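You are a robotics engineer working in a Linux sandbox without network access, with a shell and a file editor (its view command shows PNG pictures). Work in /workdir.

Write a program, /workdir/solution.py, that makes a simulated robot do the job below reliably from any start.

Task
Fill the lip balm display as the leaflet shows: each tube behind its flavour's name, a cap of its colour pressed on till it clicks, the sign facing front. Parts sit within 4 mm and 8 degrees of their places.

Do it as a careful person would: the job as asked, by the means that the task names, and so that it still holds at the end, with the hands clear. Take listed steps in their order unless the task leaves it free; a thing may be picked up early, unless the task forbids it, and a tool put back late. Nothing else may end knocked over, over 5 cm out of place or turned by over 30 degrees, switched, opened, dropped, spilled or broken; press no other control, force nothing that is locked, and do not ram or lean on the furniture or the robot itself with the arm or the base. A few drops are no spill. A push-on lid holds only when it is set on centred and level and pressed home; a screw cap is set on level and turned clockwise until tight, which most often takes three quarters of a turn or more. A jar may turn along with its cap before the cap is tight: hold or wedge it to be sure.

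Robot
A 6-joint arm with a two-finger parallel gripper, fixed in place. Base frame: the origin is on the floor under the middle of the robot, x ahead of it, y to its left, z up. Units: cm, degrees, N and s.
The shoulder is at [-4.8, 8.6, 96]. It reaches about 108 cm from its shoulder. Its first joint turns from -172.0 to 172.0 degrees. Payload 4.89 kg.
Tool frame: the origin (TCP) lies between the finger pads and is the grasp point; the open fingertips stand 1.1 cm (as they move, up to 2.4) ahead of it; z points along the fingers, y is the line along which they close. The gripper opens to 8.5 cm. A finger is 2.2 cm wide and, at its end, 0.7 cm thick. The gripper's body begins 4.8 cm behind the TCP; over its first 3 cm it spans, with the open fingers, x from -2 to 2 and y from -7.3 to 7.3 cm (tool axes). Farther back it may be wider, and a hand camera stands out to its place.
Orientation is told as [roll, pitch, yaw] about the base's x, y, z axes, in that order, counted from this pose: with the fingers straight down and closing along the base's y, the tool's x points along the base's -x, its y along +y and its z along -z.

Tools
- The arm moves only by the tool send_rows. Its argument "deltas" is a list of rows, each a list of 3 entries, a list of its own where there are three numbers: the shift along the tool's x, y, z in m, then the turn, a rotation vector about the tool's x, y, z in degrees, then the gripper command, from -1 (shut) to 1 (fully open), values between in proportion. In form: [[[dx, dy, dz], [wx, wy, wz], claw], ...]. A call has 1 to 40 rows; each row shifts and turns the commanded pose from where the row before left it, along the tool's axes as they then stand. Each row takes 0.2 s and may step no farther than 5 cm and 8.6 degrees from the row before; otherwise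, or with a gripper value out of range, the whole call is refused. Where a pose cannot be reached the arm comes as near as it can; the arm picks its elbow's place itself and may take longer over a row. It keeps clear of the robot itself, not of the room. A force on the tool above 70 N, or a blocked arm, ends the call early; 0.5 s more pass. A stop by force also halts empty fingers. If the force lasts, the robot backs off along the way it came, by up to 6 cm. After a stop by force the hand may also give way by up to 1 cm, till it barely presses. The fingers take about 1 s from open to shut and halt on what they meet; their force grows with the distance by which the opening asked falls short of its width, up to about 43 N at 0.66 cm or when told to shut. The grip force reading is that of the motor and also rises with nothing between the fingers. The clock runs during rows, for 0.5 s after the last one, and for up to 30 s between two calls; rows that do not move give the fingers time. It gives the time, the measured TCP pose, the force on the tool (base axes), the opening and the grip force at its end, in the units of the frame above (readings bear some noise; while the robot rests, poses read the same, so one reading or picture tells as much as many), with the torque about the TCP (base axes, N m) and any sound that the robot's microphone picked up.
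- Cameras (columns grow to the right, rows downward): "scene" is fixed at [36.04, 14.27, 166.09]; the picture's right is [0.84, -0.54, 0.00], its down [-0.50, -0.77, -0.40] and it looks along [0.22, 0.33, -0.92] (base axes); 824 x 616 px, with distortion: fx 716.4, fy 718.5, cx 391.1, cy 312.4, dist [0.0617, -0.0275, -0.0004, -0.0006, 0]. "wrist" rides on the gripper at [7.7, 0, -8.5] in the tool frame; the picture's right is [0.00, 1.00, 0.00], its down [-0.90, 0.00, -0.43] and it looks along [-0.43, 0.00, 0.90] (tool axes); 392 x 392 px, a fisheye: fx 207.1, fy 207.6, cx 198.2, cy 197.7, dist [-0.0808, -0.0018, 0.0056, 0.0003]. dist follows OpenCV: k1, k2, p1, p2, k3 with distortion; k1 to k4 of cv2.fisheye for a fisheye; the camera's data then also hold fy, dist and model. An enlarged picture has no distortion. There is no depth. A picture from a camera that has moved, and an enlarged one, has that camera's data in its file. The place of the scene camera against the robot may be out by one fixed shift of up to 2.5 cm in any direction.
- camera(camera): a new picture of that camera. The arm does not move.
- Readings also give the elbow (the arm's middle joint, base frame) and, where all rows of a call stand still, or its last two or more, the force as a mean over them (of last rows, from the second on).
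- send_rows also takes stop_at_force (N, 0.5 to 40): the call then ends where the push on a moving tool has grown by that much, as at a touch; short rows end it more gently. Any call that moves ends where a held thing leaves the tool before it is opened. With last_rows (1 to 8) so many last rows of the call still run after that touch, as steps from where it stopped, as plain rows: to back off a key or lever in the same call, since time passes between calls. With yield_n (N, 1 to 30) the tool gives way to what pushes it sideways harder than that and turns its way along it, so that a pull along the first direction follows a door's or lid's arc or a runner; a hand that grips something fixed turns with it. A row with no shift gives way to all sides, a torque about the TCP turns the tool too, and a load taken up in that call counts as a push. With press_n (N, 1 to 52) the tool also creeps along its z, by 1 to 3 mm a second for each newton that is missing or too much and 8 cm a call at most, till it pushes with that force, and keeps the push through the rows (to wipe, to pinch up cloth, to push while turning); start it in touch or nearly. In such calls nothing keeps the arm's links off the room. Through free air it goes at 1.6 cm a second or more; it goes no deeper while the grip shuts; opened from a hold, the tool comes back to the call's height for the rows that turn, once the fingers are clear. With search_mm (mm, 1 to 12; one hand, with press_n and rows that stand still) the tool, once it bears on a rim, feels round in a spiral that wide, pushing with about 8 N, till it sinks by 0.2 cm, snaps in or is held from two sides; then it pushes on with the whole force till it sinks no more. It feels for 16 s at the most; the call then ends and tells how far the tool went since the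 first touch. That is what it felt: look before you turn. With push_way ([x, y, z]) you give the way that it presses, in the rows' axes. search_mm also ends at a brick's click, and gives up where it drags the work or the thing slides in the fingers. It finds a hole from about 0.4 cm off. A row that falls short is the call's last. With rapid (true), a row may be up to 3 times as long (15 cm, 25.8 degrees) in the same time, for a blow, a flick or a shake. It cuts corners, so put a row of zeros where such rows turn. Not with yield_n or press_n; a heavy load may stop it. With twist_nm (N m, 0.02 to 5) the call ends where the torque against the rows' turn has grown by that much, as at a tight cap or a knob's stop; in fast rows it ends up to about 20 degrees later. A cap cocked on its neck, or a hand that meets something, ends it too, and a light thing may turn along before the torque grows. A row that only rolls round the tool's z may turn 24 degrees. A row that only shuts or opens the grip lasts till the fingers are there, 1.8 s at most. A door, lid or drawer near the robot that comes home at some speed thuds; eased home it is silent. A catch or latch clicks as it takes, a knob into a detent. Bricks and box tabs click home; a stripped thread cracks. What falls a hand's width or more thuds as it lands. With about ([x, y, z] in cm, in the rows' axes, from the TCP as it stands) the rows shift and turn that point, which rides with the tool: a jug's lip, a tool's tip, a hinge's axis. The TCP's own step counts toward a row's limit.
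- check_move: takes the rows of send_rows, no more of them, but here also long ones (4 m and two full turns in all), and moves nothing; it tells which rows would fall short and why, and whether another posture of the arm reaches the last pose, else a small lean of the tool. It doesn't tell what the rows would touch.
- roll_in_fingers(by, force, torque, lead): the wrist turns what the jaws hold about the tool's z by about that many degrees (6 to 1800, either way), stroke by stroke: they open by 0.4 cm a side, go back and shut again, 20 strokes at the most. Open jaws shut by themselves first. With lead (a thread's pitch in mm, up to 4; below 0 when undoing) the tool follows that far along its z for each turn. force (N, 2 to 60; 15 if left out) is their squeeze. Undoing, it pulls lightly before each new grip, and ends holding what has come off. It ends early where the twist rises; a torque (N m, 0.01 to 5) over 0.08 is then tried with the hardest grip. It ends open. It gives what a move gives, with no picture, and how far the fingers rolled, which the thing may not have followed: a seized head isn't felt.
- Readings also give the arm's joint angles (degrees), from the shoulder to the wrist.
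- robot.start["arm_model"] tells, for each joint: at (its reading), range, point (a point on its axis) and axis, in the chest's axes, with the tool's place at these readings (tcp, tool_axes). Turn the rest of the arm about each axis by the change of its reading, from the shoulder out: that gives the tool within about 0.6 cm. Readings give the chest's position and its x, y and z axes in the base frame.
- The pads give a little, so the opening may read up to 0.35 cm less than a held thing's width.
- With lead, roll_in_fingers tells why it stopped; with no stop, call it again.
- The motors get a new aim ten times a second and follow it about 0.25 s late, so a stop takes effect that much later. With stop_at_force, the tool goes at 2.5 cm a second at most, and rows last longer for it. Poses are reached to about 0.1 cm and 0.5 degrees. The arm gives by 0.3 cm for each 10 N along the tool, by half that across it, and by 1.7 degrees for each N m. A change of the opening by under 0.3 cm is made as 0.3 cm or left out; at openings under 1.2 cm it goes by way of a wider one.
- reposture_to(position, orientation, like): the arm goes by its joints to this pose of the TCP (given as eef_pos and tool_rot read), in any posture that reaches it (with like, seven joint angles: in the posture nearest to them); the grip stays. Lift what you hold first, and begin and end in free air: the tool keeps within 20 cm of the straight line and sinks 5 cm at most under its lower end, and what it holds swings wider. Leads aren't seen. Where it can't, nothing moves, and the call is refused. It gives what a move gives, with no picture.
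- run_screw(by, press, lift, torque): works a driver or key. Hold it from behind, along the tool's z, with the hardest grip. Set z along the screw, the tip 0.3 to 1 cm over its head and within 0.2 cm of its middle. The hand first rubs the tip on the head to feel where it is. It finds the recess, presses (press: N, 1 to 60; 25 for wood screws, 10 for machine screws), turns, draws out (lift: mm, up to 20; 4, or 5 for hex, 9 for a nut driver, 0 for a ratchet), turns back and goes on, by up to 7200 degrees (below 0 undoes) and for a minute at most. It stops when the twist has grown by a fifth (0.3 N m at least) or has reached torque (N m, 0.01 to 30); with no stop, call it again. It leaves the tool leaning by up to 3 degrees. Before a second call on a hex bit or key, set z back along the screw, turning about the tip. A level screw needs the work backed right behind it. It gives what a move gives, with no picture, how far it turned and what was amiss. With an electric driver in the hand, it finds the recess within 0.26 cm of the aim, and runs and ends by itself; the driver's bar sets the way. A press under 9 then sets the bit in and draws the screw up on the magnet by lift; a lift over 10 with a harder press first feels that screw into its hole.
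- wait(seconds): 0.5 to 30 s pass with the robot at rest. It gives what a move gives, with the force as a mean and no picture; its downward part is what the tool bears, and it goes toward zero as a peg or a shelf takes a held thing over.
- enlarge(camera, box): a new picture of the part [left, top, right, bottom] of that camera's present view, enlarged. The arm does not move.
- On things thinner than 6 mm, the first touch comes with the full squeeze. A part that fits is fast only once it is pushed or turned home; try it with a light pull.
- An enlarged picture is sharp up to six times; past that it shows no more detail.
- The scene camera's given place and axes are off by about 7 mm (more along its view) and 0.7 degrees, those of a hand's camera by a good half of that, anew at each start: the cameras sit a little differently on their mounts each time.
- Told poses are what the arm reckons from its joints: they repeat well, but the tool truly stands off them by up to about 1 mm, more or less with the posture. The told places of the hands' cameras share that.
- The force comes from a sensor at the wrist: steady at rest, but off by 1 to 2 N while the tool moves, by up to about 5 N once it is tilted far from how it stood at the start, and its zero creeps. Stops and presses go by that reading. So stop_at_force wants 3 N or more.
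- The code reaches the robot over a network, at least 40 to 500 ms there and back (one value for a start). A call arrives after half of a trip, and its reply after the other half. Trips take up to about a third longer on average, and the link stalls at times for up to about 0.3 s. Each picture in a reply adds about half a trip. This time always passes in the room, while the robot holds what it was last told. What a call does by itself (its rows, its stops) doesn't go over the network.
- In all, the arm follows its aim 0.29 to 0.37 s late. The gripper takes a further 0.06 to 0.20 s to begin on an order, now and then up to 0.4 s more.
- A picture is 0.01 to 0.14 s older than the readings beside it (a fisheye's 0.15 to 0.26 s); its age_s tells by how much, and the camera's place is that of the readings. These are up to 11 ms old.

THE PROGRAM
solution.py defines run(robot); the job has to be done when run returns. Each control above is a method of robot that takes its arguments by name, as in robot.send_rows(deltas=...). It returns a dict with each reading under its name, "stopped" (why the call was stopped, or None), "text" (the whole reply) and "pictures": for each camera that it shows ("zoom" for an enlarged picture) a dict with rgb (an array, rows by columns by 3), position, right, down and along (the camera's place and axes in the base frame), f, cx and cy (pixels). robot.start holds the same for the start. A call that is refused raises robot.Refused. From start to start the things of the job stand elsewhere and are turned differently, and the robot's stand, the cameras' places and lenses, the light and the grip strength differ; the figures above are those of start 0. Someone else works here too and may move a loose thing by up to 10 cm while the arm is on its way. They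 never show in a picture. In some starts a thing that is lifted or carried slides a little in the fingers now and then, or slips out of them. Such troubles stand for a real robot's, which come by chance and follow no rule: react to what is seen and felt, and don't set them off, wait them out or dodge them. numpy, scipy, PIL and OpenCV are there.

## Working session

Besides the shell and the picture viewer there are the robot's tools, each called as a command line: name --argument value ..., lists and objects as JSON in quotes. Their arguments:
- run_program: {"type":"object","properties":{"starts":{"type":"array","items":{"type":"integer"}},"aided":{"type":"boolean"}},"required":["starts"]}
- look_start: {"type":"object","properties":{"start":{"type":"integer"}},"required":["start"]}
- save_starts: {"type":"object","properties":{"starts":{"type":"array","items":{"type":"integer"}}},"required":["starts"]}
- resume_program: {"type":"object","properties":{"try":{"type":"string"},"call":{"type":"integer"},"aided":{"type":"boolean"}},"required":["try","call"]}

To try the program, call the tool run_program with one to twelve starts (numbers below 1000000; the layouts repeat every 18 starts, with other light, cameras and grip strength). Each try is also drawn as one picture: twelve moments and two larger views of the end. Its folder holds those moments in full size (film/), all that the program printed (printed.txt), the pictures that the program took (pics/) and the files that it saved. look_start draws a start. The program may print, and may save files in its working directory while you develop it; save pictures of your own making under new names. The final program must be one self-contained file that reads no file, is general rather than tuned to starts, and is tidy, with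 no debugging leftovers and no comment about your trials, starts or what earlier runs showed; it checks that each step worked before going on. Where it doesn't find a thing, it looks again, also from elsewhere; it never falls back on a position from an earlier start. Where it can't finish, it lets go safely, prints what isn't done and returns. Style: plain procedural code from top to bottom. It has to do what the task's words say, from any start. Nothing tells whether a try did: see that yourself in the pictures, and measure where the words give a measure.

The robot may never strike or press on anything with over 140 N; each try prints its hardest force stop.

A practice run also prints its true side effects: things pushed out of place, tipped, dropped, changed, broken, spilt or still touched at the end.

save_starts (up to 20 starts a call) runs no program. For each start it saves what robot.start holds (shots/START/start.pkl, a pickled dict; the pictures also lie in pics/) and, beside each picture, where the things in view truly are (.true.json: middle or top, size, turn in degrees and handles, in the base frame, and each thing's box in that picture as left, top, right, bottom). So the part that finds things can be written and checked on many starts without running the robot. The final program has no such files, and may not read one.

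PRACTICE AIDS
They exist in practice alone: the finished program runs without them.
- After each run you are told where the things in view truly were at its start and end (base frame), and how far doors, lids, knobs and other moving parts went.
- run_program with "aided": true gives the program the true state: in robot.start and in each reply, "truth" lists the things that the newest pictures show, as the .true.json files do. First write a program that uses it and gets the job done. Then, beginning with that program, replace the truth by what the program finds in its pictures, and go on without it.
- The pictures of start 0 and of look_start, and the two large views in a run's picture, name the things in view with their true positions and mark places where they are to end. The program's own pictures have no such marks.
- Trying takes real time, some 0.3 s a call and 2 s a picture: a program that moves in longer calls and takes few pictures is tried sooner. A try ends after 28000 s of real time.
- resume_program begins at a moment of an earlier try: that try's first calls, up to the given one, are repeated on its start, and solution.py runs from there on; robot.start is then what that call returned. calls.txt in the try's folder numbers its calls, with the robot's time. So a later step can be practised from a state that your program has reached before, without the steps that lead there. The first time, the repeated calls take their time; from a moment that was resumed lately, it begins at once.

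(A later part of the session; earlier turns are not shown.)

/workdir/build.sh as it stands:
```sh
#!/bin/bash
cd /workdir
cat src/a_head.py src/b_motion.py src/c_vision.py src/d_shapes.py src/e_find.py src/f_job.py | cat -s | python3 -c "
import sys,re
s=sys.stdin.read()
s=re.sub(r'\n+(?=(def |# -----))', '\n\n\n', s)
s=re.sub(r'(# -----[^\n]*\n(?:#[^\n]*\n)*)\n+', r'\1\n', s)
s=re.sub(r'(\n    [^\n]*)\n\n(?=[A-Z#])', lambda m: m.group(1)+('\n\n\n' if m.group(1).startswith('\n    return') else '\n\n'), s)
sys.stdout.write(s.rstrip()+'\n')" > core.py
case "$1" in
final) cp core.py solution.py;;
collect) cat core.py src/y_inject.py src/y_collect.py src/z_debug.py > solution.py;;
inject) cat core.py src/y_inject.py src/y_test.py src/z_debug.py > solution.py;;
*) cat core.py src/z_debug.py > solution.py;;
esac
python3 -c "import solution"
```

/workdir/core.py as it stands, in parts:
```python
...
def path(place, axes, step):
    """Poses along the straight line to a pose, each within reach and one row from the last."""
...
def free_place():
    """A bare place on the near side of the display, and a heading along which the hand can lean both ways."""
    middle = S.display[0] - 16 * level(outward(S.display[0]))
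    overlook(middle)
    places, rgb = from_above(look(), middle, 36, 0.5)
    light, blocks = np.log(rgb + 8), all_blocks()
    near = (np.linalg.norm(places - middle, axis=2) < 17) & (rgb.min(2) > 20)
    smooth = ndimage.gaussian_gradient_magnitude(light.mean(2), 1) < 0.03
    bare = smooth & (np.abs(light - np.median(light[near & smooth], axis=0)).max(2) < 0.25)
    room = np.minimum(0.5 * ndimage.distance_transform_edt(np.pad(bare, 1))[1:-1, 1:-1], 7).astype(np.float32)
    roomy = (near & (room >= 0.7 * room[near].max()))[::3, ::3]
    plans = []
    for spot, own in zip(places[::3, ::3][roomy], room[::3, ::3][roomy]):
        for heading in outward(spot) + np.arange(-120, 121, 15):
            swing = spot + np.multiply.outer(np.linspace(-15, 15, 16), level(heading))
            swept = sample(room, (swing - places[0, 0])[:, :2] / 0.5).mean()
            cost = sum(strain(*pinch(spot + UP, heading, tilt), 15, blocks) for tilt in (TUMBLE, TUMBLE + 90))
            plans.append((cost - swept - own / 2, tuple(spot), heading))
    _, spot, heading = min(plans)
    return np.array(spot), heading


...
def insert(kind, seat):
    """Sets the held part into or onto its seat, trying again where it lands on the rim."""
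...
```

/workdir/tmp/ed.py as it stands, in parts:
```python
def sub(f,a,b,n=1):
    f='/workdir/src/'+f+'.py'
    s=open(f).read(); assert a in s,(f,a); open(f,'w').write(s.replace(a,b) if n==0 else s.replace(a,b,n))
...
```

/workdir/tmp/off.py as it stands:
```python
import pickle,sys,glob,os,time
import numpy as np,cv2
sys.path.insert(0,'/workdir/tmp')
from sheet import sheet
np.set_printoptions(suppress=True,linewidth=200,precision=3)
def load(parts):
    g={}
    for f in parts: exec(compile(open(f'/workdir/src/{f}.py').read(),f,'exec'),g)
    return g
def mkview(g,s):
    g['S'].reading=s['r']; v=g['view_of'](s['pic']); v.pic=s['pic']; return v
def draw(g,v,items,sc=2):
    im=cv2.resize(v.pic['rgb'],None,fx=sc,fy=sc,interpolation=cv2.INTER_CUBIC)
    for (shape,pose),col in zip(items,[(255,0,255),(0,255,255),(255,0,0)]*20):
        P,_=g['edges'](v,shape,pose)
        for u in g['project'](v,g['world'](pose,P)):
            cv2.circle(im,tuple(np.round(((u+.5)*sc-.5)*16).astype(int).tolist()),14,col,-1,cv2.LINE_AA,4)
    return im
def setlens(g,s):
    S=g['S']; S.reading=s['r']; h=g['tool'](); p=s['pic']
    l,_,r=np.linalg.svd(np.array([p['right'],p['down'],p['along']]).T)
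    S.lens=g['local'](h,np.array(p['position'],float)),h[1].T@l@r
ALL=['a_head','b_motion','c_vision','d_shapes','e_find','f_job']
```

```bash
cd /workdir && sed -n 520,720p src/f_job.py; cat src/z_debug.py src/y_inject.py src/y_test.py; cat tmp/ed.py tmp/nat.py; ls runs | tail -30
```

```text
def measure_entry(kind, seat):
    """From above a seat, measures the held part and the mouth that it has to meet."""
    entry = on_display(*seat) + kind.depth * UP
    if kind is SIGNS:
        view = look(entry + 4 * UP, 8)
        pose, like = locate(view, display_shape(view, S.display), S.display, [0.3, 0.3, 0.05, 0, 0, 0.5])
        if like > 0.35:
            S.display = pose
        entry = on_display(*seat) + kind.depth * UP
    elif kind is TUBES:
        view = look(entry + 4.6 * UP, 4.2)
        (entry, _), like = locate(view, HOLE, (entry, S.display[1]), [0.3, 0.3, 0.02, 0, 0, 0])
    else:
        view = look(entry + 1.5 * UP, 3.4)
        pose, like = locate(view, TUBE_HEAD, (entry - TUBES.height * UP, S.display[1]), [0.4, 0.4, 0.04, 1, 1, 0])
        entry = world(pose, TUBES.height * UP)
    measure_held(view, kind)
    return entry if like > (0.5 if kind is CAPS else 0.35) else None


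def approach(kind, seat):
    """Carries the part to above its seat, following the display. Returns its turn against that."""
    for _ in range(3):
        foot, yaw = on_display(*seat), bearing(S.display[1][:, 0])
        heading = yaw if kind is SIGNS else best_heading(kind, foot, S.tilt, display_blocks(S.display))[1]
        travel(*holding(foot, heading))
        if follow_display():
            return heading - yaw
    raise RuntimeError("the display does not stay in its place")


def insert(kind, seat):
    """Sets the held part into or onto its seat, trying again where it lands on the rim."""
    turn = approach(kind, seat)
    for miss in [(0, 0)] * 2 + [(0.08, 0), (-0.08, 0), (0, 0.06), (0, -0.06), (0.16, 0), (-0.16, 0)]:
        lower(*holding(on_display(*seat) + (kind.depth + 3.4) * UP, bearing(S.display[1][:, 0]) + turn))
        entry = measure_entry(kind, seat)
        if entry is None:
            turn = approach(kind, seat)
            continue
        heading = bearing(S.display[1][:, 0]) + turn
        place, axes = holding(entry + spin(heading * UP) @ [*miss, 0.35], heading)
        lower(place + 0.35 * UP, axes)
        settle(place, axes, S.held[0][2], 0.035)
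        sink(kind.depth + 0.7, 4)
        if kind is not CAPS and 0.3 < entry[2] - held_foot()[2] < kind.depth - 0.25:
            sink(kind.depth, 9)
        if entry[2] - held_foot()[2] > kind.depth / 2:
            if kind is CAPS and "snap" not in S.heard:
                sink(1.6, 26)
            return
        go(S.aim[0] + 1.0 * UP)
    raise RuntimeError(f"the {kind.name} would not go home")


def release(kind):
    """Opens the fingers and lifts them clear of the part."""
    S.held, S.let_go = None, S.aim[0]
    grip(PRE_OPEN)
    go(S.aim[0] + (kind.height - kind.tips + 2.2) * UP)


def press_home(kind, seat):
    """Presses on top of a part with the shut fingertips."""
    top, axes = on_display(*seat) + kind.height * UP, S.aim[1]
    tip = np.r_[np.clip(-12 * axes[2, :2], [-0.8, -0.4], [0.8, 0.4]), FINGERTIP]
    hover(top + 2.5 * UP - axes @ tip, axes)
    grip(0.0)
    sink(3.8, 34 if kind is CAPS else 8)
    go(top + 2.5 * UP - axes @ tip, axes)
    grip(PRE_OPEN)


def stands_at(view, kind, foot, tolerance):
    """Whether a view shows a part upright on a place of the display."""
    pose, like = locate(view, kind.standing, (foot, S.display[1]), [0.4, 0.4, 0.3, 1, 1, 2 * (kind is SIGNS)])
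    return like > 0.4 and np.linalg.norm(world(pose, kind.height * UP) - foot - kind.height * UP) < tolerance


def seated(kind, seat):
    """Whether a part stands in its seat, seen from where the hand is or else from the front."""
    if kind is not SIGNS and stands_at(look(on_display(*seat) + (kind.height - 1) * UP, 2.6), kind, on_display(*seat), 0.45):
        return True
    travel(*front_view(seat[1] - 2, seat[2] + kind.height + 11, seat[0]))
    follow_display()
    return stands_at(look(on_display(*seat) + (kind.height - 1) * UP, 3 + kind.length / 2), kind, on_display(*seat), 0.55)


def capped(flavour, seat):
    """Whether a cap hides the white neck of the tube at a seat."""
    travel(*front_view(seat[1] - 2, seat[2] + CAPS.height + 11, seat[0]))
    view = look(on_display(*seat) + UP, 3)
    toward = bearing(camera(view)[0] - on_display(*seat))
    neck = [on_display(*seat) + 0.66 * level(toward + turn) + z * UP for turn in (-25, 0, 25) for z in (0.9, 1.0, 1.1)]
    return painted(sample(view.rgb, project(view, np.array(neck))), flavour).mean() > 0.5


def secure(kind, flavour, seat):
    """Whether a part that has left the fingers is home. One that sits loose is pressed home."""
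    if (kind is not CAPS or "snap" in S.heard) and seated(kind, seat):
        return True
    if kind is CAPS and not capped(flavour, seat):
        return False
    press_home(kind, seat)
    if kind is CAPS:
        return capped(flavour, seat) and ("snap" in S.heard or seated(kind, seat))
    return seated(kind, seat)


def fit(kind, flavour, seat):
    """Fetches one part and seats it."""
    for attempt in range(10):
        try:
            if S.held is None and S.let_go is None:
                pick(kind, flavour, seat, attempt)
            if S.held is not None:
                insert(kind, seat)
                release(kind)
            home, place, S.let_go = secure(kind, flavour, seat), S.let_go, None
            if home:
                return
            S.fallen[kind.name, flavour] = at_height(place, S.table + 3)
        except RuntimeError as trouble:
            print(f"Trying again: {trouble}.")
            if S.held is not None and grip(0.0) < 0.3:
                release(kind)
    raise LookupError(f"the {flavour} {kind.name} could not be seated")


def put_back(kind):
    """Sets the held part down where it was taken from."""
    foot, heading = S.origin
    hover(*holding(foot + 3 * UP, heading))
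    settle(*holding(foot + 3 * UP, heading), S.held[0][2], 0.05)
    sink(3.5, 4)
    release(kind)


# ---------------------------------------------------------------- the job

def begin(robot):
    """Takes in the start, and returns the place that the scene camera looks at."""
    start, wrist, scene = robot.start, *(robot.start["pictures"][name] for name in ("wrist", "scene"))
    S.robot, S.reading, S.heard, S.opening = robot, start, "", FULL_OPEN
    S.aim, S.held, S.let_go, S.white, S.mount = tool(), None, None, None, np.zeros(6)
    S.stock, S.waiting, S.fallen, S.fitted = {}, {"tube": [], "cap": []}, {}, []
    S.shoulder = np.array(start["chest position"]) + SHOULDER
    S.table = S.shoulder[2] - 21
    S.fisheye = view_of(wrist)
    axes = Rotation.from_matrix(np.array([wrist["right"], wrist["down"], wrist["along"]]).T).as_matrix()
    S.lens = local(S.aim, wrist["position"]), S.aim[1].T @ axes
    return scene["position"] + scene["along"] * (S.table + 10 - scene["position"][2]) / scene["along"][2]


def leaflet_steps(flavours):
    """The sign, then from the back row to the front its tubes and its caps: (kind, flavour, seat)."""
    steps = [(SIGNS, "display", SLOT - SIGNS.depth * UP)]
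    for y, z in ROWS:
        for kind, height in ((TUBES, z - TUBES.depth), (CAPS, z - TUBES.depth + TUBES.height - CAPS.depth)):
            steps += [(kind, flavour, np.array([x, y, height])) for x, flavour in zip(COLUMNS, flavours)]
    return steps


def run(robot):
    middle, steps = begin(robot), leaflet_steps(HUES)
    try:
        find_display(middle, 4)
        steps = leaflet_steps(read_labels(calibrate()))
        centre_on_fingers()
        while steps:
            kind, flavour, seat = steps[0]
            fit(kind, flavour, seat)
            S.fitted = [part for part in S.fitted if np.any(part[1][:2] != seat[:2])] + [(kind, seat)]
            steps.pop(0)
    except (LookupError, RuntimeError, robot.Refused) as trouble:
        print(f"Stopped: {trouble}. Not done:",
              ", ".join(f"{flavour} {kind.name} at {seat[:2]}" for kind, flavour, seat in steps))
    try:
        S.aim = tool()
        if S.held is not None:
            put_back(steps[0][0])
        go(at_height(S.aim[0], S.table + 30))
    except (RuntimeError, robot.Refused) as trouble:
        print(f"The hand could not be taken clear: {trouble}.")


# ======== development wrapper
import pickle, time, traceback, sys
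DB = SimpleNamespace(shots=[], log=[], step='', fits=[], truth=None)
def LOG(*a):
    DB.log.append(f"{S.reading['time_s']:.0f} " + ' '.join(str(np.round(x, 2).tolist()) if isinstance(x, (np.ndarray, float, np.floating)) else str(x) for x in a))
def _wrap(name, after):
    f = globals()[name]
    def w(*a, **k):
        r = f(*a, **k); after(r, *a, **k); return r
    globals()[name] = w
def _view(v, pic):
    v.n = len(DB.shots); v.pic = pic
    DB.shots.append(dict(tag=DB.step + ' ' + sys._getframe(3).f_code.co_name, pic=pic, r={k: x for k, x in S.reading.items() if k not in ('pictures', 'truth', 'text', 'arm_model')}, truth=DB.truth, mount=np.array(S.mount), fits=[], held=S.held, display=getattr(S, 'display', None), white=S.white))
_wrap('view_of', _view)
def _sname(shape): return next((n for n, x in globals().items() if x is shape and n.isupper()), '?')
def _loc(r, view, shape, pose, span):
    DB.shots[view.n]['fits'].append((_sname(shape) if _sname(shape) != '?' else shape, r[0], r[1], pose, span))
    if span[4] == 10 or list(span) == [0.1, 0.03, 0.07, 0, 1, 0]: DB.shots[view.n]['fits'].pop(); return
    LOG(f'  #{view.n}', sys._getframe(2).f_code.co_name, _sname(shape), 'like', float(r[1]), 'at', r[0][0], 'd', local(pose, r[0][0]), 'rot', np.round(spin_of(pose[1].T @ r[0][1]), 1))
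_wrap('locate', _loc)
def _sink(r, depth, force, step=0.1):
    LOG('  sink', float(depth), force, r, 'z', S.reading['eef_pos'][2], 'foot', held_foot() if S.held else '', 'F', S.reading['contact_force'], 'open', S.reading['opening'], S.heard)
_wrap('sink', _sink)
_wrap('settle', lambda r, p, a, h, t: LOG('  settle', world(tool(), h * UP) - world((p, a), h * UP), spin_of(tool()[1] @ a.T), 'stretch', float(posture(p, a)[0])))
_wrap('take', lambda r, kind, foot, h, t, *f: LOG('  took', foot, 'head', float(h), 'tilt', t, 'open', S.reading['opening'], S.reading['gripper_force']))
def _true_held():
    t = [x for x in DB.truth or [] if 'centre' in x and np.linalg.norm(np.array(x['centre']) - tool()[0]) < 5]
    return [(x['name'], np.round(local(tool(), np.array(x['centre'])), 1).tolist(), x.get('tilt')) for x in t]
_wrap('measure_held', lambda r, v, k: LOG('  held', S.held[0], np.round(spin_of(S.held[1] @ attitude(0, S.tilt)), 1), _true_held()))
_wrap('centre_on_fingers', lambda r: LOG('  mount', S.mount))
_wrap('measure_entry', lambda r, k, s: LOG('  entry', r if r is None else (np.round(r, 2).tolist(), np.round(local(S.display, r) - s, 2).tolist()), _true_held() if k is SIGNS else ''))
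_wrap('spot_parts', lambda r, v, k, m, rad: LOG(f'  #{v.n} parts', ' '.join(f"{n[0]}({p[0]:.0f},{p[1]:.0f})" for n, p in r)))
def _send(r, poses, **g):
    if (r and 'as much as was asked' not in r) or S.reading.get('heard') not in (None, 'snap') and 'snap' not in str(S.reading.get('heard')): LOG('  !!send', r, S.reading.get('heard'), S.reading['eef_pos'], S.reading['opening'])
_wrap('send', _send)
def _near_truth(p, r=2.5):
    return [(x['name'], x['centre'], x.get('tilt'), x.get('yaw')) for x in DB.truth or [] if np.linalg.norm(np.array(x['centre']) - p) < r]
_wrap('examine', lambda r, k, f, gs: LOG(f'  #{len(DB.shots) - 1} examine', gs, '->', r and (np.round(r[0], 2).tolist(), round(r[1]), round(r[2])), _near_truth(gs)))
_wrap('fit_fallen', lambda r, v, k, p: LOG('  fallen like', float(r[1])))
_wrap('pinch_from_above', lambda r, k, m, a, ms: LOG('  plan', r[0][0] - m, 'head', round(bearing(-r[0][1][:, 0])), 'z', r[0][1][:, 2], 'open', float(r[1]), 'clear', float(clearance(world(r[0], hand_points(r[1])), all_blocks()).min())))
_wrap('free_place', lambda r: LOG(f'  #{len(DB.shots) - 1} free', r[0], float(r[1])))
_wrap('capped', lambda r, f, s: LOG(f'  #{len(DB.shots) - 1} capped', r))
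_wrap('secure', lambda r, k, f, s: LOG('  secure', r, S.heard))
_wrap('shift', lambda r, h, w, p, gl: LOG('  shifted', h[0], float(w), 'to', gl[0], np.round(gl[1][:, 2], 2)))
_wrap('stand_up', lambda r, k, f, n, c: LOG('  STOOD', r))
_wrap('press_home', lambda r, k, s: LOG('  pressed', S.heard))
_fit = fit
def fit(kind, flavour, seat):
    DB.step = f"{kind.name[0]}{flavour[0]}{seat[1]:.0f}"; LOG('==', DB.step)
    r = _fit(kind, flavour, seat); LOG('  ->', r); return r
_print = print
def print(*a):
    LOG('PRINT', *a); _print(*a)
class _Robot:
    def __init__(s, r): s.r = r; s.start = r.start; s.Refused = r.Refused
    def __getattr__(s, n):
        f = getattr(s.r, n)
        def w(**k):
            r = f(**k)
            if n in ('camera', 'enlarge'): DB.truth = r.get('truth')
            return r
        return w
_run = run
def run(robot):
    t0 = time.time()
    try: _run(_Robot(robot))
    except Exception: _print(traceback.format_exc()[-700:])
    DB.step = 'end'
    try: travel(*front_view(-2, 27)); look(on_display(0, 0, 7), 11)
    except Exception: pass
    _print('real', round(time.time() - t0), 'cpu', round(time.process_time()))
    open('log.txt', 'w').write('\n'.join(DB.log) + '\n'); pickle.dump(DB.shots, open('shots.pkl', 'wb'))


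# ======== practice only: drops on purpose
import random
INJ = SimpleNamespace(armed=False, rows=None, rng=None, events=[])
_send0 = send
def send(poses, **guard):
    if S.held is not None and INJ.rows is not None and INJ.armed:
        if len(poses) > INJ.rows:
            k = INJ.rows; INJ.rows = None
            claw = 2 * 2.3 / FULL_OPEN - 1
            rows = []
            for i, pose in enumerate(poses[:k + 5][:40]):
                rows.append([(local(S.aim, pose[0]) / 100).tolist(), spin_of(S.aim[1].T @ pose[1]).tolist(), -1.0 if i < k else claw])
                S.aim = pose
            S.robot.send_rows(deltas=rows)
            _send0([S.aim] * 3)
            S.aim = tool()
            LOG('  DROP at', S.aim[0], 'foot', held_foot())
            return 'stopped in row 1: the held thing left the tool'
        INJ.rows -= len(poses)
    return _send0(poses, **guard)
_take0 = take
def take(*a, **k):
    INJ.armed = False
    r = _take0(*a, **k)
    INJ.armed = True
    return r


_fit0 = fit
def fit(kind, flavour, seat):
    if INJ.rng is None: INJ.rng = random.Random(int(S.display[0][0] * 100000))
    key = tuple(seat[:2])
    if key in INJ.events: return
    drop = kind is not SIGNS and INJ.rng.random() < 0.3
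    INJ.rows = (INJ.rng.randint(5, 16) if INJ.rng.random() < 0.75 else INJ.rng.randint(16, 60)) if drop else None
    try: _fit0(kind, flavour, seat)
    except LookupError as t:
        print('FAILED', t); INJ.events.append(key)
        if S.held is not None: put_back(kind)
        S.let_go = None; S.fallen.clear()
_shift0 = shift
def shift(*a):
    INJ.rows = None
    return _shift0(*a)
def sub(f,a,b,n=1):
    f='/workdir/src/'+f+'.py'
    s=open(f).read(); assert a in s,(f,a); open(f,'w').write(s.replace(a,b) if n==0 else s.replace(a,b,n))
def redef(f,name,new):
    import re
    f='/workdir/src/'+f+'.py'
    s=open(f).read(); a=s.index('def '+name+'(')
    m=re.search(r'\n\n+(?=[^\s])',s[a:]); b=a+m.start() if m else len(s)
    open(f,'w').write(s[:a]+new.strip('\n')+s[b:]+('' if m else '\n'))
import sys,glob,re,os
n=0
for d in sorted(glob.glob('runs/*')):
    if not os.path.exists(d+'/log.txt') or d[5:8]<(sys.argv[1] if len(sys.argv)>1 else '0'): continue
    step='';k=0;out=[];t0=0
    for l in open(d+'/log.txt'):
        if '== ' in l: step=l.split('== ')[1].strip()
        if ' took ' in l: k+=1; t0=int(l.split()[0])
        if '!!send' in l and 'left the tool; the' in l: out.append(f'OUT {step} lift{k} +{int(l.split()[0])-t0}s')
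        m=re.search(r'measure_held .* d (\[[^\]]*\]) rot (\[[^\]]*\])',l)
        m=re.search(r' held (\[[^\]]*\]) (\[[^\]]*\])',l)
        if m and step[0]!='s':
            p,r=eval(m.group(1)),eval(m.group(2))
            if abs(r[1])>1.5: out.append(f'slide {step} lift{k} rot {r[1]} {p}')
            elif step[0]=='t' and p[2]>6.2 or step[0]=='c' and p[2]>3.45: out.append(f'slide {step} lift{k} {p}')
        if 'locate_display' in l and float(l.split('like ')[1].split()[0])<0.38 and step: out.append(f'display? {step}')
    n+=k>=15
    if out: print(d[5:],k,out[:5])
print(n,'long runs')
014_start4006
014_start5007
016_start200
016_start201
016_start202
016_start203
016_start204
016_start205
016_start206
016_start207
016_start208
016_start209
016_start210
016_start214
017_start18
017_start24
018_start110
018_start116
018_start19
018_start22
018_start23
018_start25
019_start110
019_start19
019_start22
019_start25
020_start110
020_start116
020_start19
020_start22
```

```bash
cd /workdir && grep -n "== cr-2" -A75 runs/020_start19/log.txt | cut -c1-220 | head -130
```

```text
360:1609 == cr-2
361-1615   #178 parts m(52,19) r(52,15) r(52,23) h(47,19) h(47,15)
362-1624   #179 pick_round CAP like 0.71 at [51.74, 14.89, 74.38] d [0.03, -0.0, 0.03] rot [0.0, 0.0, 0.0]
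363-1626   settle [-0.02, 0.02, 0.14] [-0.34, 0.23, -0.07] stretch 37.28
364-1629   sink 3.65 8 False z 77.04 foot  F [-0.8, -0.2, 1.3] open 2.75 snap
365-1634   took [51.74, 14.89, 74.38] head 41.87 tilt 0 open 1.6 23.1
366-1639   #180 locate_display ? like 0.64 at [67.73, 30.98, 73.93] d [-0.01, -0.02, 0.02] rot [0.0, 0.0, -0.0]
367-1642   #181 measure_entry TUBE_HEAD like 0.74 at [66.33, 31.46, 76.61] d [-0.02, 0.02, 0.08] rot [-0.0, 0.0, -0.0]
368-1642   #181 measure_held CAP like 0.53 at [66.27, 31.4, 86.12] d [-0.0, -0.01, 0.03] rot [0.0, 0.3, -0.0]
369-1642   held [-0.01, -0.01, 2.64] [-0.1, -0.1, -0.1] []
370-1642   entry ([66.33, 31.46, 82.81], [-0.02, 0.02, 1.38]) 
371-1650   settle [0.03, 0.02, 0.06] [-0.07, -0.15, 0.14] stretch 58.49
372-1657   DROP at [66.36, 31.5, 83.74] foot [66.37, 31.49, 81.1]
373-1657   !!send stopped in row 1: the held thing left the tool None [66.36, 31.5, 83.74] 1.6
374-1657 PRINT Trying again: stopped in row 1: the held thing left the tool.
375-1662   #182 locate_display ? like 0.59 at [67.71, 30.97, 73.9] d [0.01, -0.02, -0.02] rot [0.0, 0.0, 0.0]
376-1665   #183 measure_entry TUBE_HEAD like 0.13 at [65.74, 31.58, 76.5] d [0.04, -0.56, -0.0] rot [-1.1, 1.1, 0.0]
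377-1665   #183 measure_held CAP like 0.06 at [66.27, 31.4, 86.12] d [-0.01, 0.0, 0.02] rot [0.0, -0.0, -0.0]
378-1665   held [-0.21, -0.06, 2.21] [-0.1, -0.3, -0.1] []
379-1665   entry None 
380-1670   #184 locate_display ? like 0.56 at [67.75, 31.0, 73.96] d [-0.04, 0.03, 0.05] rot [0.0, 0.0, 0.0]
381-1674   #185 measure_entry TUBE_HEAD like 0.13 at [65.9, 31.6, 76.49] d [0.01, -0.44, -0.07] rot [-0.0, 1.7, 0.0]
382-1674   #185 measure_held CAP like 0.44 at [66.24, 31.42, 86.18] d [-0.03, 0.01, 0.03] rot [-0.0, -0.0, 0.0]
383-1674   held [-0.19, -0.05, 2.18] [-0.1, -0.3, -0.1] []
384-1674   entry None 
385-1678   #186 locate_display ? like 0.58 at [67.74, 30.99, 73.93] d [0.01, -0.01, -0.03] rot [0.0, 0.0, -0.0]
386-1682   #187 measure_entry TUBE_HEAD like 0.13 at [65.79, 31.6, 76.45] d [0.03, -0.55, -0.08] rot [-1.0, 1.9, 0.0]
387-1682   #187 measure_held CAP like 0.5 at [66.27, 31.43, 86.18] d [-0.03, 0.01, 0.06] rot [-0.0, -0.3, -0.0]
388-1682   held [-0.15, -0.04, 2.12] [-0.1, -0.6, -0.1] []
389-1682   entry None 
390-1686   #188 locate_display ? like 0.55 at [67.73, 30.99, 73.93] d [0.0, -0.01, -0.0] rot [0.0, 0.0, 0.0]
391-1690   #189 measure_entry TUBE_HEAD like 0.13 at [65.84, 31.58, 76.46] d [0.03, -0.48, -0.07] rot [0.1, 1.9, -0.0]
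392-1690   #189 measure_held CAP like 0.5 at [66.2, 31.43, 86.17] d [-0.03, 0.0, 0.04] rot [-0.0, -0.0, -0.0]
393-1690   held [-0.12, -0.04, 2.08] [-0.1, -0.7, -0.1] []
394-1690   entry None 
395-1694   #190 locate_display ? like 0.56 at [67.73, 31.0, 73.95] d [-0.0, 0.01, 0.02] rot [0.0, 0.0, 0.0]
396-1698   #191 measure_entry TUBE_HEAD like 0.13 at [65.82, 31.61, 76.47] d [0.01, -0.51, -0.08] rot [-1.0, 2.1, 0.0]
397-1698   #191 measure_held CAP like 0.49 at [66.26, 31.45, 86.13] d [0.01, 0.0, -0.01] rot [-0.0, -0.0, -0.0]
398-1698   held [-0.13, -0.04, 2.08] [-0.1, -0.7, -0.1] []
399-1698   entry None 
400-1703   #192 locate_display ? like 0.56 at [67.74, 31.0, 73.96] d [-0.01, 0.01, 0.01] rot [0.0, 0.0, -0.0]
401-1707   #193 measure_entry TUBE_HEAD like 0.13 at [65.98, 31.61, 76.49] d [-0.03, -0.36, -0.07] rot [0.8, 2.1, -0.0]
402-1707   #193 measure_held CAP like 0.52 at [66.23, 31.46, 86.17] d [0.0, 0.0, -0.0] rot [0.0, -0.0, -0.0]
403-1707   held [-0.13, -0.03, 2.09] [-0.1, -0.7, -0.1] []
404-1707   entry None 
405-1710   #194 locate_display ? like 0.55 at [67.74, 31.01, 73.91] d [-0.0, -0.01, -0.05] rot [0.0, 0.0, -0.0]
406-1714   #195 measure_entry TUBE_HEAD like 0.12 at [65.8, 31.61, 76.51] d [0.03, -0.53, 0.0] rot [-0.9, 1.9, 0.0]
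407-1714   #195 measure_held CAP like 0.52 at [66.27, 31.4, 86.14] d [-0.01, 0.0, 0.02] rot [0.0, -0.0, -0.0]
408-1714   held [-0.12, -0.03, 2.07] [-0.1, -0.7, -0.1] []
409-1714   entry None 
410-1718   #196 locate_display ? like 0.57 at [67.74, 30.99, 73.93] d [0.01, 0.01, 0.02] rot [0.0, 0.0, 0.1]
411-1722   #197 measure_entry TUBE_HEAD like 0.12 at [65.82, 31.61, 76.45] d [0.0, -0.52, -0.08] rot [-0.9, 2.0, -0.0]
412-1722   #197 measure_held CAP like 0.5 at [66.3, 31.4, 86.15] d [0.01, -0.0, 0.01] rot [-0.0, 0.0, 0.0]
413-1722   held [-0.13, -0.03, 2.07] [-0.1, -0.7, -0.1] []
414-1722   entry None 
415-1725   #198 locate_display ? like 0.58 at [67.75, 30.98, 73.93] d [0.01, 0.01, 0.01] rot [0.0, 0.0, -0.1]
416-1725 PRINT Trying again: the cap would not go home.
417-1729   #199 locate_display ? like 0.57 at [67.74, 30.99, 73.94] d [-0.0, -0.01, 0.01] rot [0.0, 0.0, 0.0]
418-1732   #200 measure_entry TUBE_HEAD like 0.13 at [66.01, 31.61, 76.47] d [-0.05, -0.34, -0.07] rot [0.9, 2.2, -0.0]
419-1732   #200 measure_held CAP like 0.51 at [66.34, 31.42, 86.16] d [0.01, -0.0, -0.01] rot [0.0, -0.0, -0.0]
420-1732   held [-0.14, -0.03, 2.07] [-0.1, -0.7, -0.1] []
421-1732   entry None 
422-1736   #201 locate_display ? like 0.56 at [67.74, 31.01, 73.95] d [-0.02, -0.01, 0.01] rot [0.0, 0.0, -0.0]
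423-1740   #202 measure_entry TUBE_HEAD like 0.13 at [65.81, 31.62, 76.56] d [0.02, -0.52, 0.01] rot [-1.1, 2.2, -0.0]
424-1740   #202 measure_held CAP like 0.5 at [66.26, 31.41, 86.15] d [-0.01, 0.0, 0.02] rot [0.0, -0.0, -0.0]
425-1740   held [-0.13, -0.03, 2.06] [-0.1, -0.7, -0.1] []
426-1740   entry None 
427-1743   #203 locate_display ? like 0.58 at [67.72, 30.99, 73.94] d [0.02, -0.01, -0.01] rot [0.0, 0.0, 0.0]
428-1747   #204 measure_entry TUBE_HEAD like 0.13 at [65.71, 31.61, 76.52] d [0.04, -0.6, -0.02] rot [-2.1, 2.1, -0.0]
429-1747   #204 measure_held CAP like 0.52 at [66.25, 31.4, 86.14] d [-0.02, -0.0, 0.02] rot [0.0, -0.0, 0.0]
430-1747   held [-0.11, -0.03, 2.03] [-0.1, -0.8, -0.1] []
431-1747   entry None 
432-1751   #205 locate_display ? like 0.57 at [67.71, 31.02, 73.95] d [-0.02, -0.02, 0.02] rot [0.0, 0.0, 0.0]
433-1754   #206 measure_entry TUBE_HEAD like 0.12 at [65.88, 31.6, 76.56] d [0.02, -0.42, 0.01] rot [-0.0, 2.1, 0.0]
434-1754   #206 measure_held CAP like 0.48 at [66.25, 31.4, 86.16] d [-0.0, 0.0, 0.01] rot [0.0, -0.0, 0.0]
435-1754   held [-0.1, -0.03, 2.02] [-0.1, -0.8, -0.1] []
```

```bash
cd /workdir && cat tmp/show.py tmp/fp.py; grep -n "== tr-2" -A30 runs/020_start19/log.txt | cut -c1-200 | head -40
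```

```text
import sys,pickle
sys.path.insert(0,'/workdir/tmp')
from off import *
g=load(ALL)
raw='raw' in sys.argv
ims=[];labs=[]
for a in sys.argv[1:]:
    if a=='raw': continue
    if not a.lstrip('-').isdigit():
        d=sorted(glob.glob('runs/'+a.replace(':','*_start')))[-1]
        sh=pickle.load(open(d+'/shots.pkl','rb')); setlens(g,sh[0]); name=a; continue
    i=int(a); s=sh[i]; g['S'].mount=s['mount']; v=mkview(g,s)
    ims.append(draw(g,v,[] if raw else [(g[f[0]] if isinstance(f[0],str) else f[0],f[1]) for f in s['fits'] if f[4][4]!=10]))
    labs.append(f"{name} #{i} {s['tag']}")
n=len(ims); cols=min(n,3) if n<=6 else 4
sheet(ims,'tmp/s.jpg',cols=cols,labels=labs,sz=440 if n<=6 else 360)
import sys
sys.path.insert(0,'/workdir/tmp')
from off import *
g=load(ALL); globals().update({k:v for k,v in g.items() if not k.startswith('__')})
ims=[];labs=[]
for d in sorted(glob.glob('runs/016*')):
    sh=pickle.load(open(d+'/shots.pkl','rb')); setlens(g,sh[0])
    s=[s for s in sh if 'survey' in s['tag'] and s['pic'].get('model')=='fisheye'][-1]
    S.mount=s['mount']; S.white=s['white']; S.display=s['display']; S.table=S.display[0][2]
    S.shoulder=np.array(sh[0]['r']['chest position'])+SHOULDER
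    S.fitted=[(SIGNS,SLOT-1.6*UP)]; S.waiting={'tube':[],'cap':[]}
    import re
    for l in open(d+'/log.txt'):
        if '==' in l: st=l.split('== ')[1][0]
        if ' parts ' in l and st in 'tc':
            k='tube' if st=='t' else 'cap'; ps=[np.array([float(a),float(b),S.table+.45]) for a,b in re.findall(r'\((-?\d+),(-?\d+)\)',l)]
            if len(ps)>len(S.waiting[k]): S.waiting[k]=ps
    v=mkview(g,s); g['overlook']=lambda *a:None; g['look']=lambda:v
    t0=time.time(); spot,h=free_place()
    im=cv2.resize(v.pic['rgb'],None,fx=2,fy=2)
    for u in project(v,spot+np.multiply.outer(np.linspace(-18,18,19),level(h))): cv2.circle(im,tuple((u*2).astype(int).tolist()),3,(0,255,255),-1)
    cv2.circle(im,tuple((project(v,spot)*2).astype(int).tolist()),8,(255,0,255),2)
    cv2.circle(im,tuple((project(v,spot+18*level(h))*2).astype(int).tolist()),7,(255,0,0),-1)
    ims.append(im[:600,92:692]); labs.append(d[14:]+str(local(S.display,spot).round()[:2])); print(labs[-1],round(time.time()-t0,1),[round(strain(*pinch(spot+UP,h,t),15,all_blocks()),1) for t in (-50,40)])
sheet(ims,'tmp/s.jpg',cols=4,labels=labs,sz=360)
215:833 == tr-2
216-839   #100 parts m(70,58) r(61,58) r(70,53) h(65,58) h(70,49)
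217-846   #101 pick_round TUBE_HEAD like 0.69 at [60.85, 57.6, 74.49] d [0.03, -0.02, 0.09] rot [0.0, 0.0, 0.0]
218-848   settle [0.01, 0.0, 0.07] [-0.03, -0.14, -0.02] stretch 69.7
219-852   sink 5.18 8 False z 79.97 foot  F [-1.3, -0.2, 0.8] open 2.79 
220-857   took [60.85, 57.6, 74.49] head 31.32 tilt 0 open 1.52 22.2
221-862   #102 locate_display ? like 0.59 at [66.42, 33.82, 73.94] d [-0.01, -0.02, 0.06] rot [0.0, 0.0, 0.0]
222-867   #103 measure_entry HOLE like 0.72 at [64.99, 33.76, 78.54] d [0.02, 0.07, 0.0] rot [0.0, 0.0, 0.0]
223-867   #103 measure_held TUBE like 0.65 at [64.9, 33.74, 81.86] d [0.0, -0.02, 0.03] rot [0.0, -0.0, 0.0]
224-867   held [-0.03, -0.02, 5.47] [-0.1, 0.1, -0.0] [('rose lip balm', [-0.0, -0.1, 2.3], 0)]
225-867   entry ([64.99, 33.76, 78.54], [0.02, 0.07, 2.0]) 
226-875   settle [0.0, -0.04, 0.05] [0.01, -0.24, -0.21] stretch 57.99
227-880   sink 2.7 4 True z 82.08 foot [64.97, 33.74, 76.61] F [-0.7, 0.1, 0.7] open 1.52 
228-884   #104 stands_at TUBE_HEAD like 0.76 at [64.98, 33.74, 76.6] d [0.05, 0.06, 0.06] rot [0.1, -0.0, -0.0]
229-884   secure True 
230-884   -> None
231-884 == th-2
232-890   #105 parts m(70,58) r(70,53) h(65,58) h(70,49)
233-898   #106 pick_round TUBE_HEAD like 0.75 at [70.19, 48.53, 74.47] d [-0.07, 0.02, 0.07] rot [0.0, 0.0, 0.0]
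234-900   settle [0.0, 0.03, -0.02] [0.09, 0.3, -0.13] stretch 70.63
235-903   sink 5.11 8 False z 80.02 foot  F [-1.3, 0.2, 0.5] open 2.79 
236-909   took [70.19, 48.53, 74.47] head 1.33 tilt 0 open 1.52 22.2
237-914   DROP at [65.0, 28.78, 94.89] foot [64.98, 28.79, 89.31]
238-914   !!send stopped in row 1: the held thing left the tool None [65.0, 28.78, 94.89] 0.0
239-914 PRINT Trying again: stopped in row 1: the held thing left the tool.
240-920   #107 stands_at TUBE_HEAD like 0.46 at [64.61, 28.85, 76.17] d [-0.08, -0.42, -0.38] rot [1.1, 0.1, 0.0]
241-922   #108 locate_display ? like 0.66 at [66.43, 33.81, 73.96] d [0.01, 0.01, 0.01] rot [0.0, 0.0, -0.1]
242-922   #109 stands_at TUBE_HEAD like 0.08 at [64.65, 28.7, 76.3] d [0.07, -0.39, -0.25] rot [-0.8, -1.8, 0.0]
243-938   sink 3.8 8 False z 83.79 foot  F [-1.2, 0.2, 1.2] open 0.0 
244-942   pressed 
245-942   #110 stands_at TUBE_HEAD like 0.1 at [64.56, 28.88, 76.23] d [-0.11, -0.48, -0.33] rot [0.0, -0.3, -0.0]
```

```bash
cd /workdir && python3 tmp/show.py raw 020:19 181 182 183 184 && sed -n 325,360p runs/020_start19/log.txt | cut -c1-200
```

```text
1490   STOOD None
1497   #165 parts r(74,51) h(69,56)
1504   #166 pick_round TUBE_HEAD like 0.72 at [69.33, 55.62, 74.46] d [0.03, -0.01, 0.06] rot [0.0, 0.0, 0.0]
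1508   settle [0.02, -0.04, -0.01] [-0.03, -0.14, -0.06] stretch 74.43
1512   sink 5.13 8 False z 80.07 foot  F [-0.7, 0.2, 1.0] open 2.75 
1517   took [69.33, 55.62, 74.46] head 31.26 tilt 0 open 1.52 22.7
1522   #167 locate_display ? like 0.15 at [66.33, 33.25, 74.07] d [0.55, -0.11, 0.11] rot [0.0, 0.0, 0.1]
1524   #169 locate_display ? like 0.69 at [67.72, 31.01, 73.89] d [-0.13, 0.09, -0.06] rot [0.0, 0.0, -0.4]
1528   #170 locate_display ? like 0.59 at [67.72, 31.01, 73.94] d [-0.0, -0.0, 0.05] rot [0.0, 0.0, 0.0]
1533   #171 measure_entry HOLE like 0.72 at [64.79, 26.71, 78.52] d [-0.01, 0.06, -0.02] rot [0.0, 0.0, 0.0]
1533   #171 measure_held TUBE like 0.63 at [64.62, 26.76, 82.07] d [-0.0, -0.02, 0.06] rot [-0.0, 0.0, 0.0]
1533   held [-0.03, -0.02, 5.58] [-0.1, 0.1, -0.1] [('honey lip balm', [-0.1, 0.0, 2.5], 0)]
1533   entry ([64.79, 26.71, 78.52], [-0.01, 0.06, 1.98]) 
1541   settle [0.01, 0.01, 0.0] [0.24, -0.24, -0.01] stretch 54.63
1546   sink 2.7 4 True z 82.17 foot [64.87, 26.75, 76.59] F [-0.2, -0.5, 1.6] open 1.52 
1550   #172 stands_at TUBE_HEAD like 0.77 at [64.85, 26.75, 76.54] d [-0.06, 0.1, -0.0] rot [-0.0, -0.0, -0.0]
1550   secure True 
1550   -> None
1550 == cm-2
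1556   #173 parts m(48,23) m(52,19) r(52,15) r(52,23) h(47,15) h(47,19)
1565   #174 pick_round CAP like 0.76 at [47.62, 23.18, 74.3] d [0.08, 0.05, -0.04] rot [0.0, 0.0, 0.0]
1570   settle [-0.08, 0.01, 0.01] [0.14, -0.01, -0.07] stretch 36.82
1573   sink 3.6 8 False z 77.1 foot  F [-0.3, 0.1, 1.2] open 2.79 
1578   took [47.62, 23.18, 74.3] head 41.87 tilt 0 open 1.6 22.8
1583   #175 locate_display ? like 0.61 at [67.75, 30.97, 73.91] d [0.03, 0.04, -0.03] rot [0.0, 0.0, 0.0]
1586   #176 measure_entry TUBE_HEAD like 0.72 at [67.96, 36.22, 76.59] d [-0.06, 0.06, 0.08] rot [-0.0, 0.0, -0.0]
1586   #176 measure_held CAP like 0.62 at [67.91, 36.28, 85.97] d [0.05, -0.03, -0.02] rot [0.0, 0.3, -0.0]
1586   held [-0.06, -0.03, 2.8] [0.1, 0.4, -0.1] [('green cap', [-0.0, -0.1, 1.8], 0)]
1586   entry ([67.96, 36.22, 82.79], [-0.06, 0.07, 1.38]) 
1595   settle [0.0, -0.02, -0.0] [0.26, -0.29, -0.0] stretch 61.88
1600   sink 2.0 4 True z 84.3 foot [68.0, 36.21, 81.5] F [0.1, 0.0, 2.0] open 1.6 
1604   sink 1.6 26 False z 83.67 foot [68.12, 36.28, 80.87] F [-1.0, 0.1, 20.3] open 1.56 snap
1609   #177 stands_at CAP like 0.62 at [67.99, 36.24, 81.33] d [-0.08, 0.09, -0.07] rot [-0.5, -0.1, 0.0]
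1609   secure True snap
1609   -> None
1609 == cr-2
```

View /workdir/tmp/s.jpg

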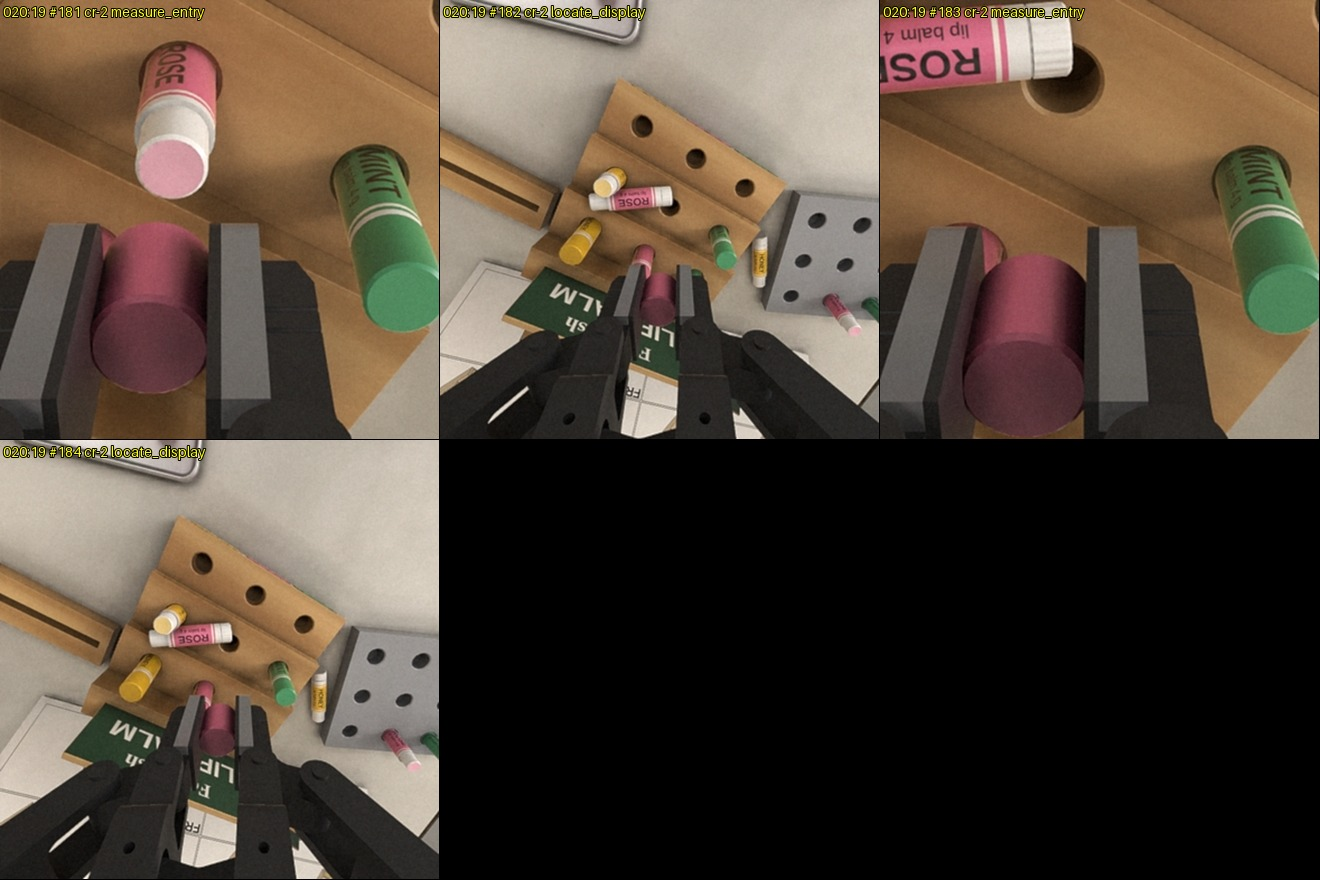

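```bash
cd /workdir && python3 - <<'E'
import sys; sys.path.insert(0,'tmp')
from ed import *
sub('f_job','''    roomy = (near & (room >= 0.7 * room[near].max()))[::3, ::3]
    plans = []
    for spot, own in zip(places[::3, ::3][roomy], room[::3, ::3][roomy]):
''','''    spots, rooms = (grid[::3, ::3][near[::3, ::3]] for grid in (places, room))
    roomy, plans = rooms >= 0.7 * rooms.max(), []
    for spot, own in zip(spots[roomy], rooms[roomy]):
''')
E
./build.sh && python3 tmp/fp.py 2>&1 | tail -13
```

```text
200[ -3. -21.] 1.3 [np.float64(0.3), np.float64(0.7)]
201[22.  5.] 0.3 [np.float64(0.0), np.float64(0.0)]
202[ -6. -20.] 0.9 [np.float64(0.5), np.float64(0.9)]
203[ -5. -18.] 0.4 [np.float64(0.5), np.float64(0.5)]
204[  0. -20.] 0.7 [np.float64(0.3), np.float64(0.7)]
205[ -9. -21.] 1.0 [np.float64(0.3), np.float64(0.7)]
206[ 12. -13.] 0.2 [np.float64(0.5), np.float64(0.9)]
207[ -3. -18.] 0.7 [np.float64(0.1), np.float64(0.2)]
208[  0. -20.] 0.8 [np.float64(0.1), np.float64(0.3)]
209[ -4. -20.] 0.7 [np.float64(0.3), np.float64(0.7)]
210[ -8. -21.] 0.7 [np.float64(0.2), np.float64(0.5)]
214[ 21. -12.] 0.2 [np.float64(0.1), np.float64(0.4)]
```

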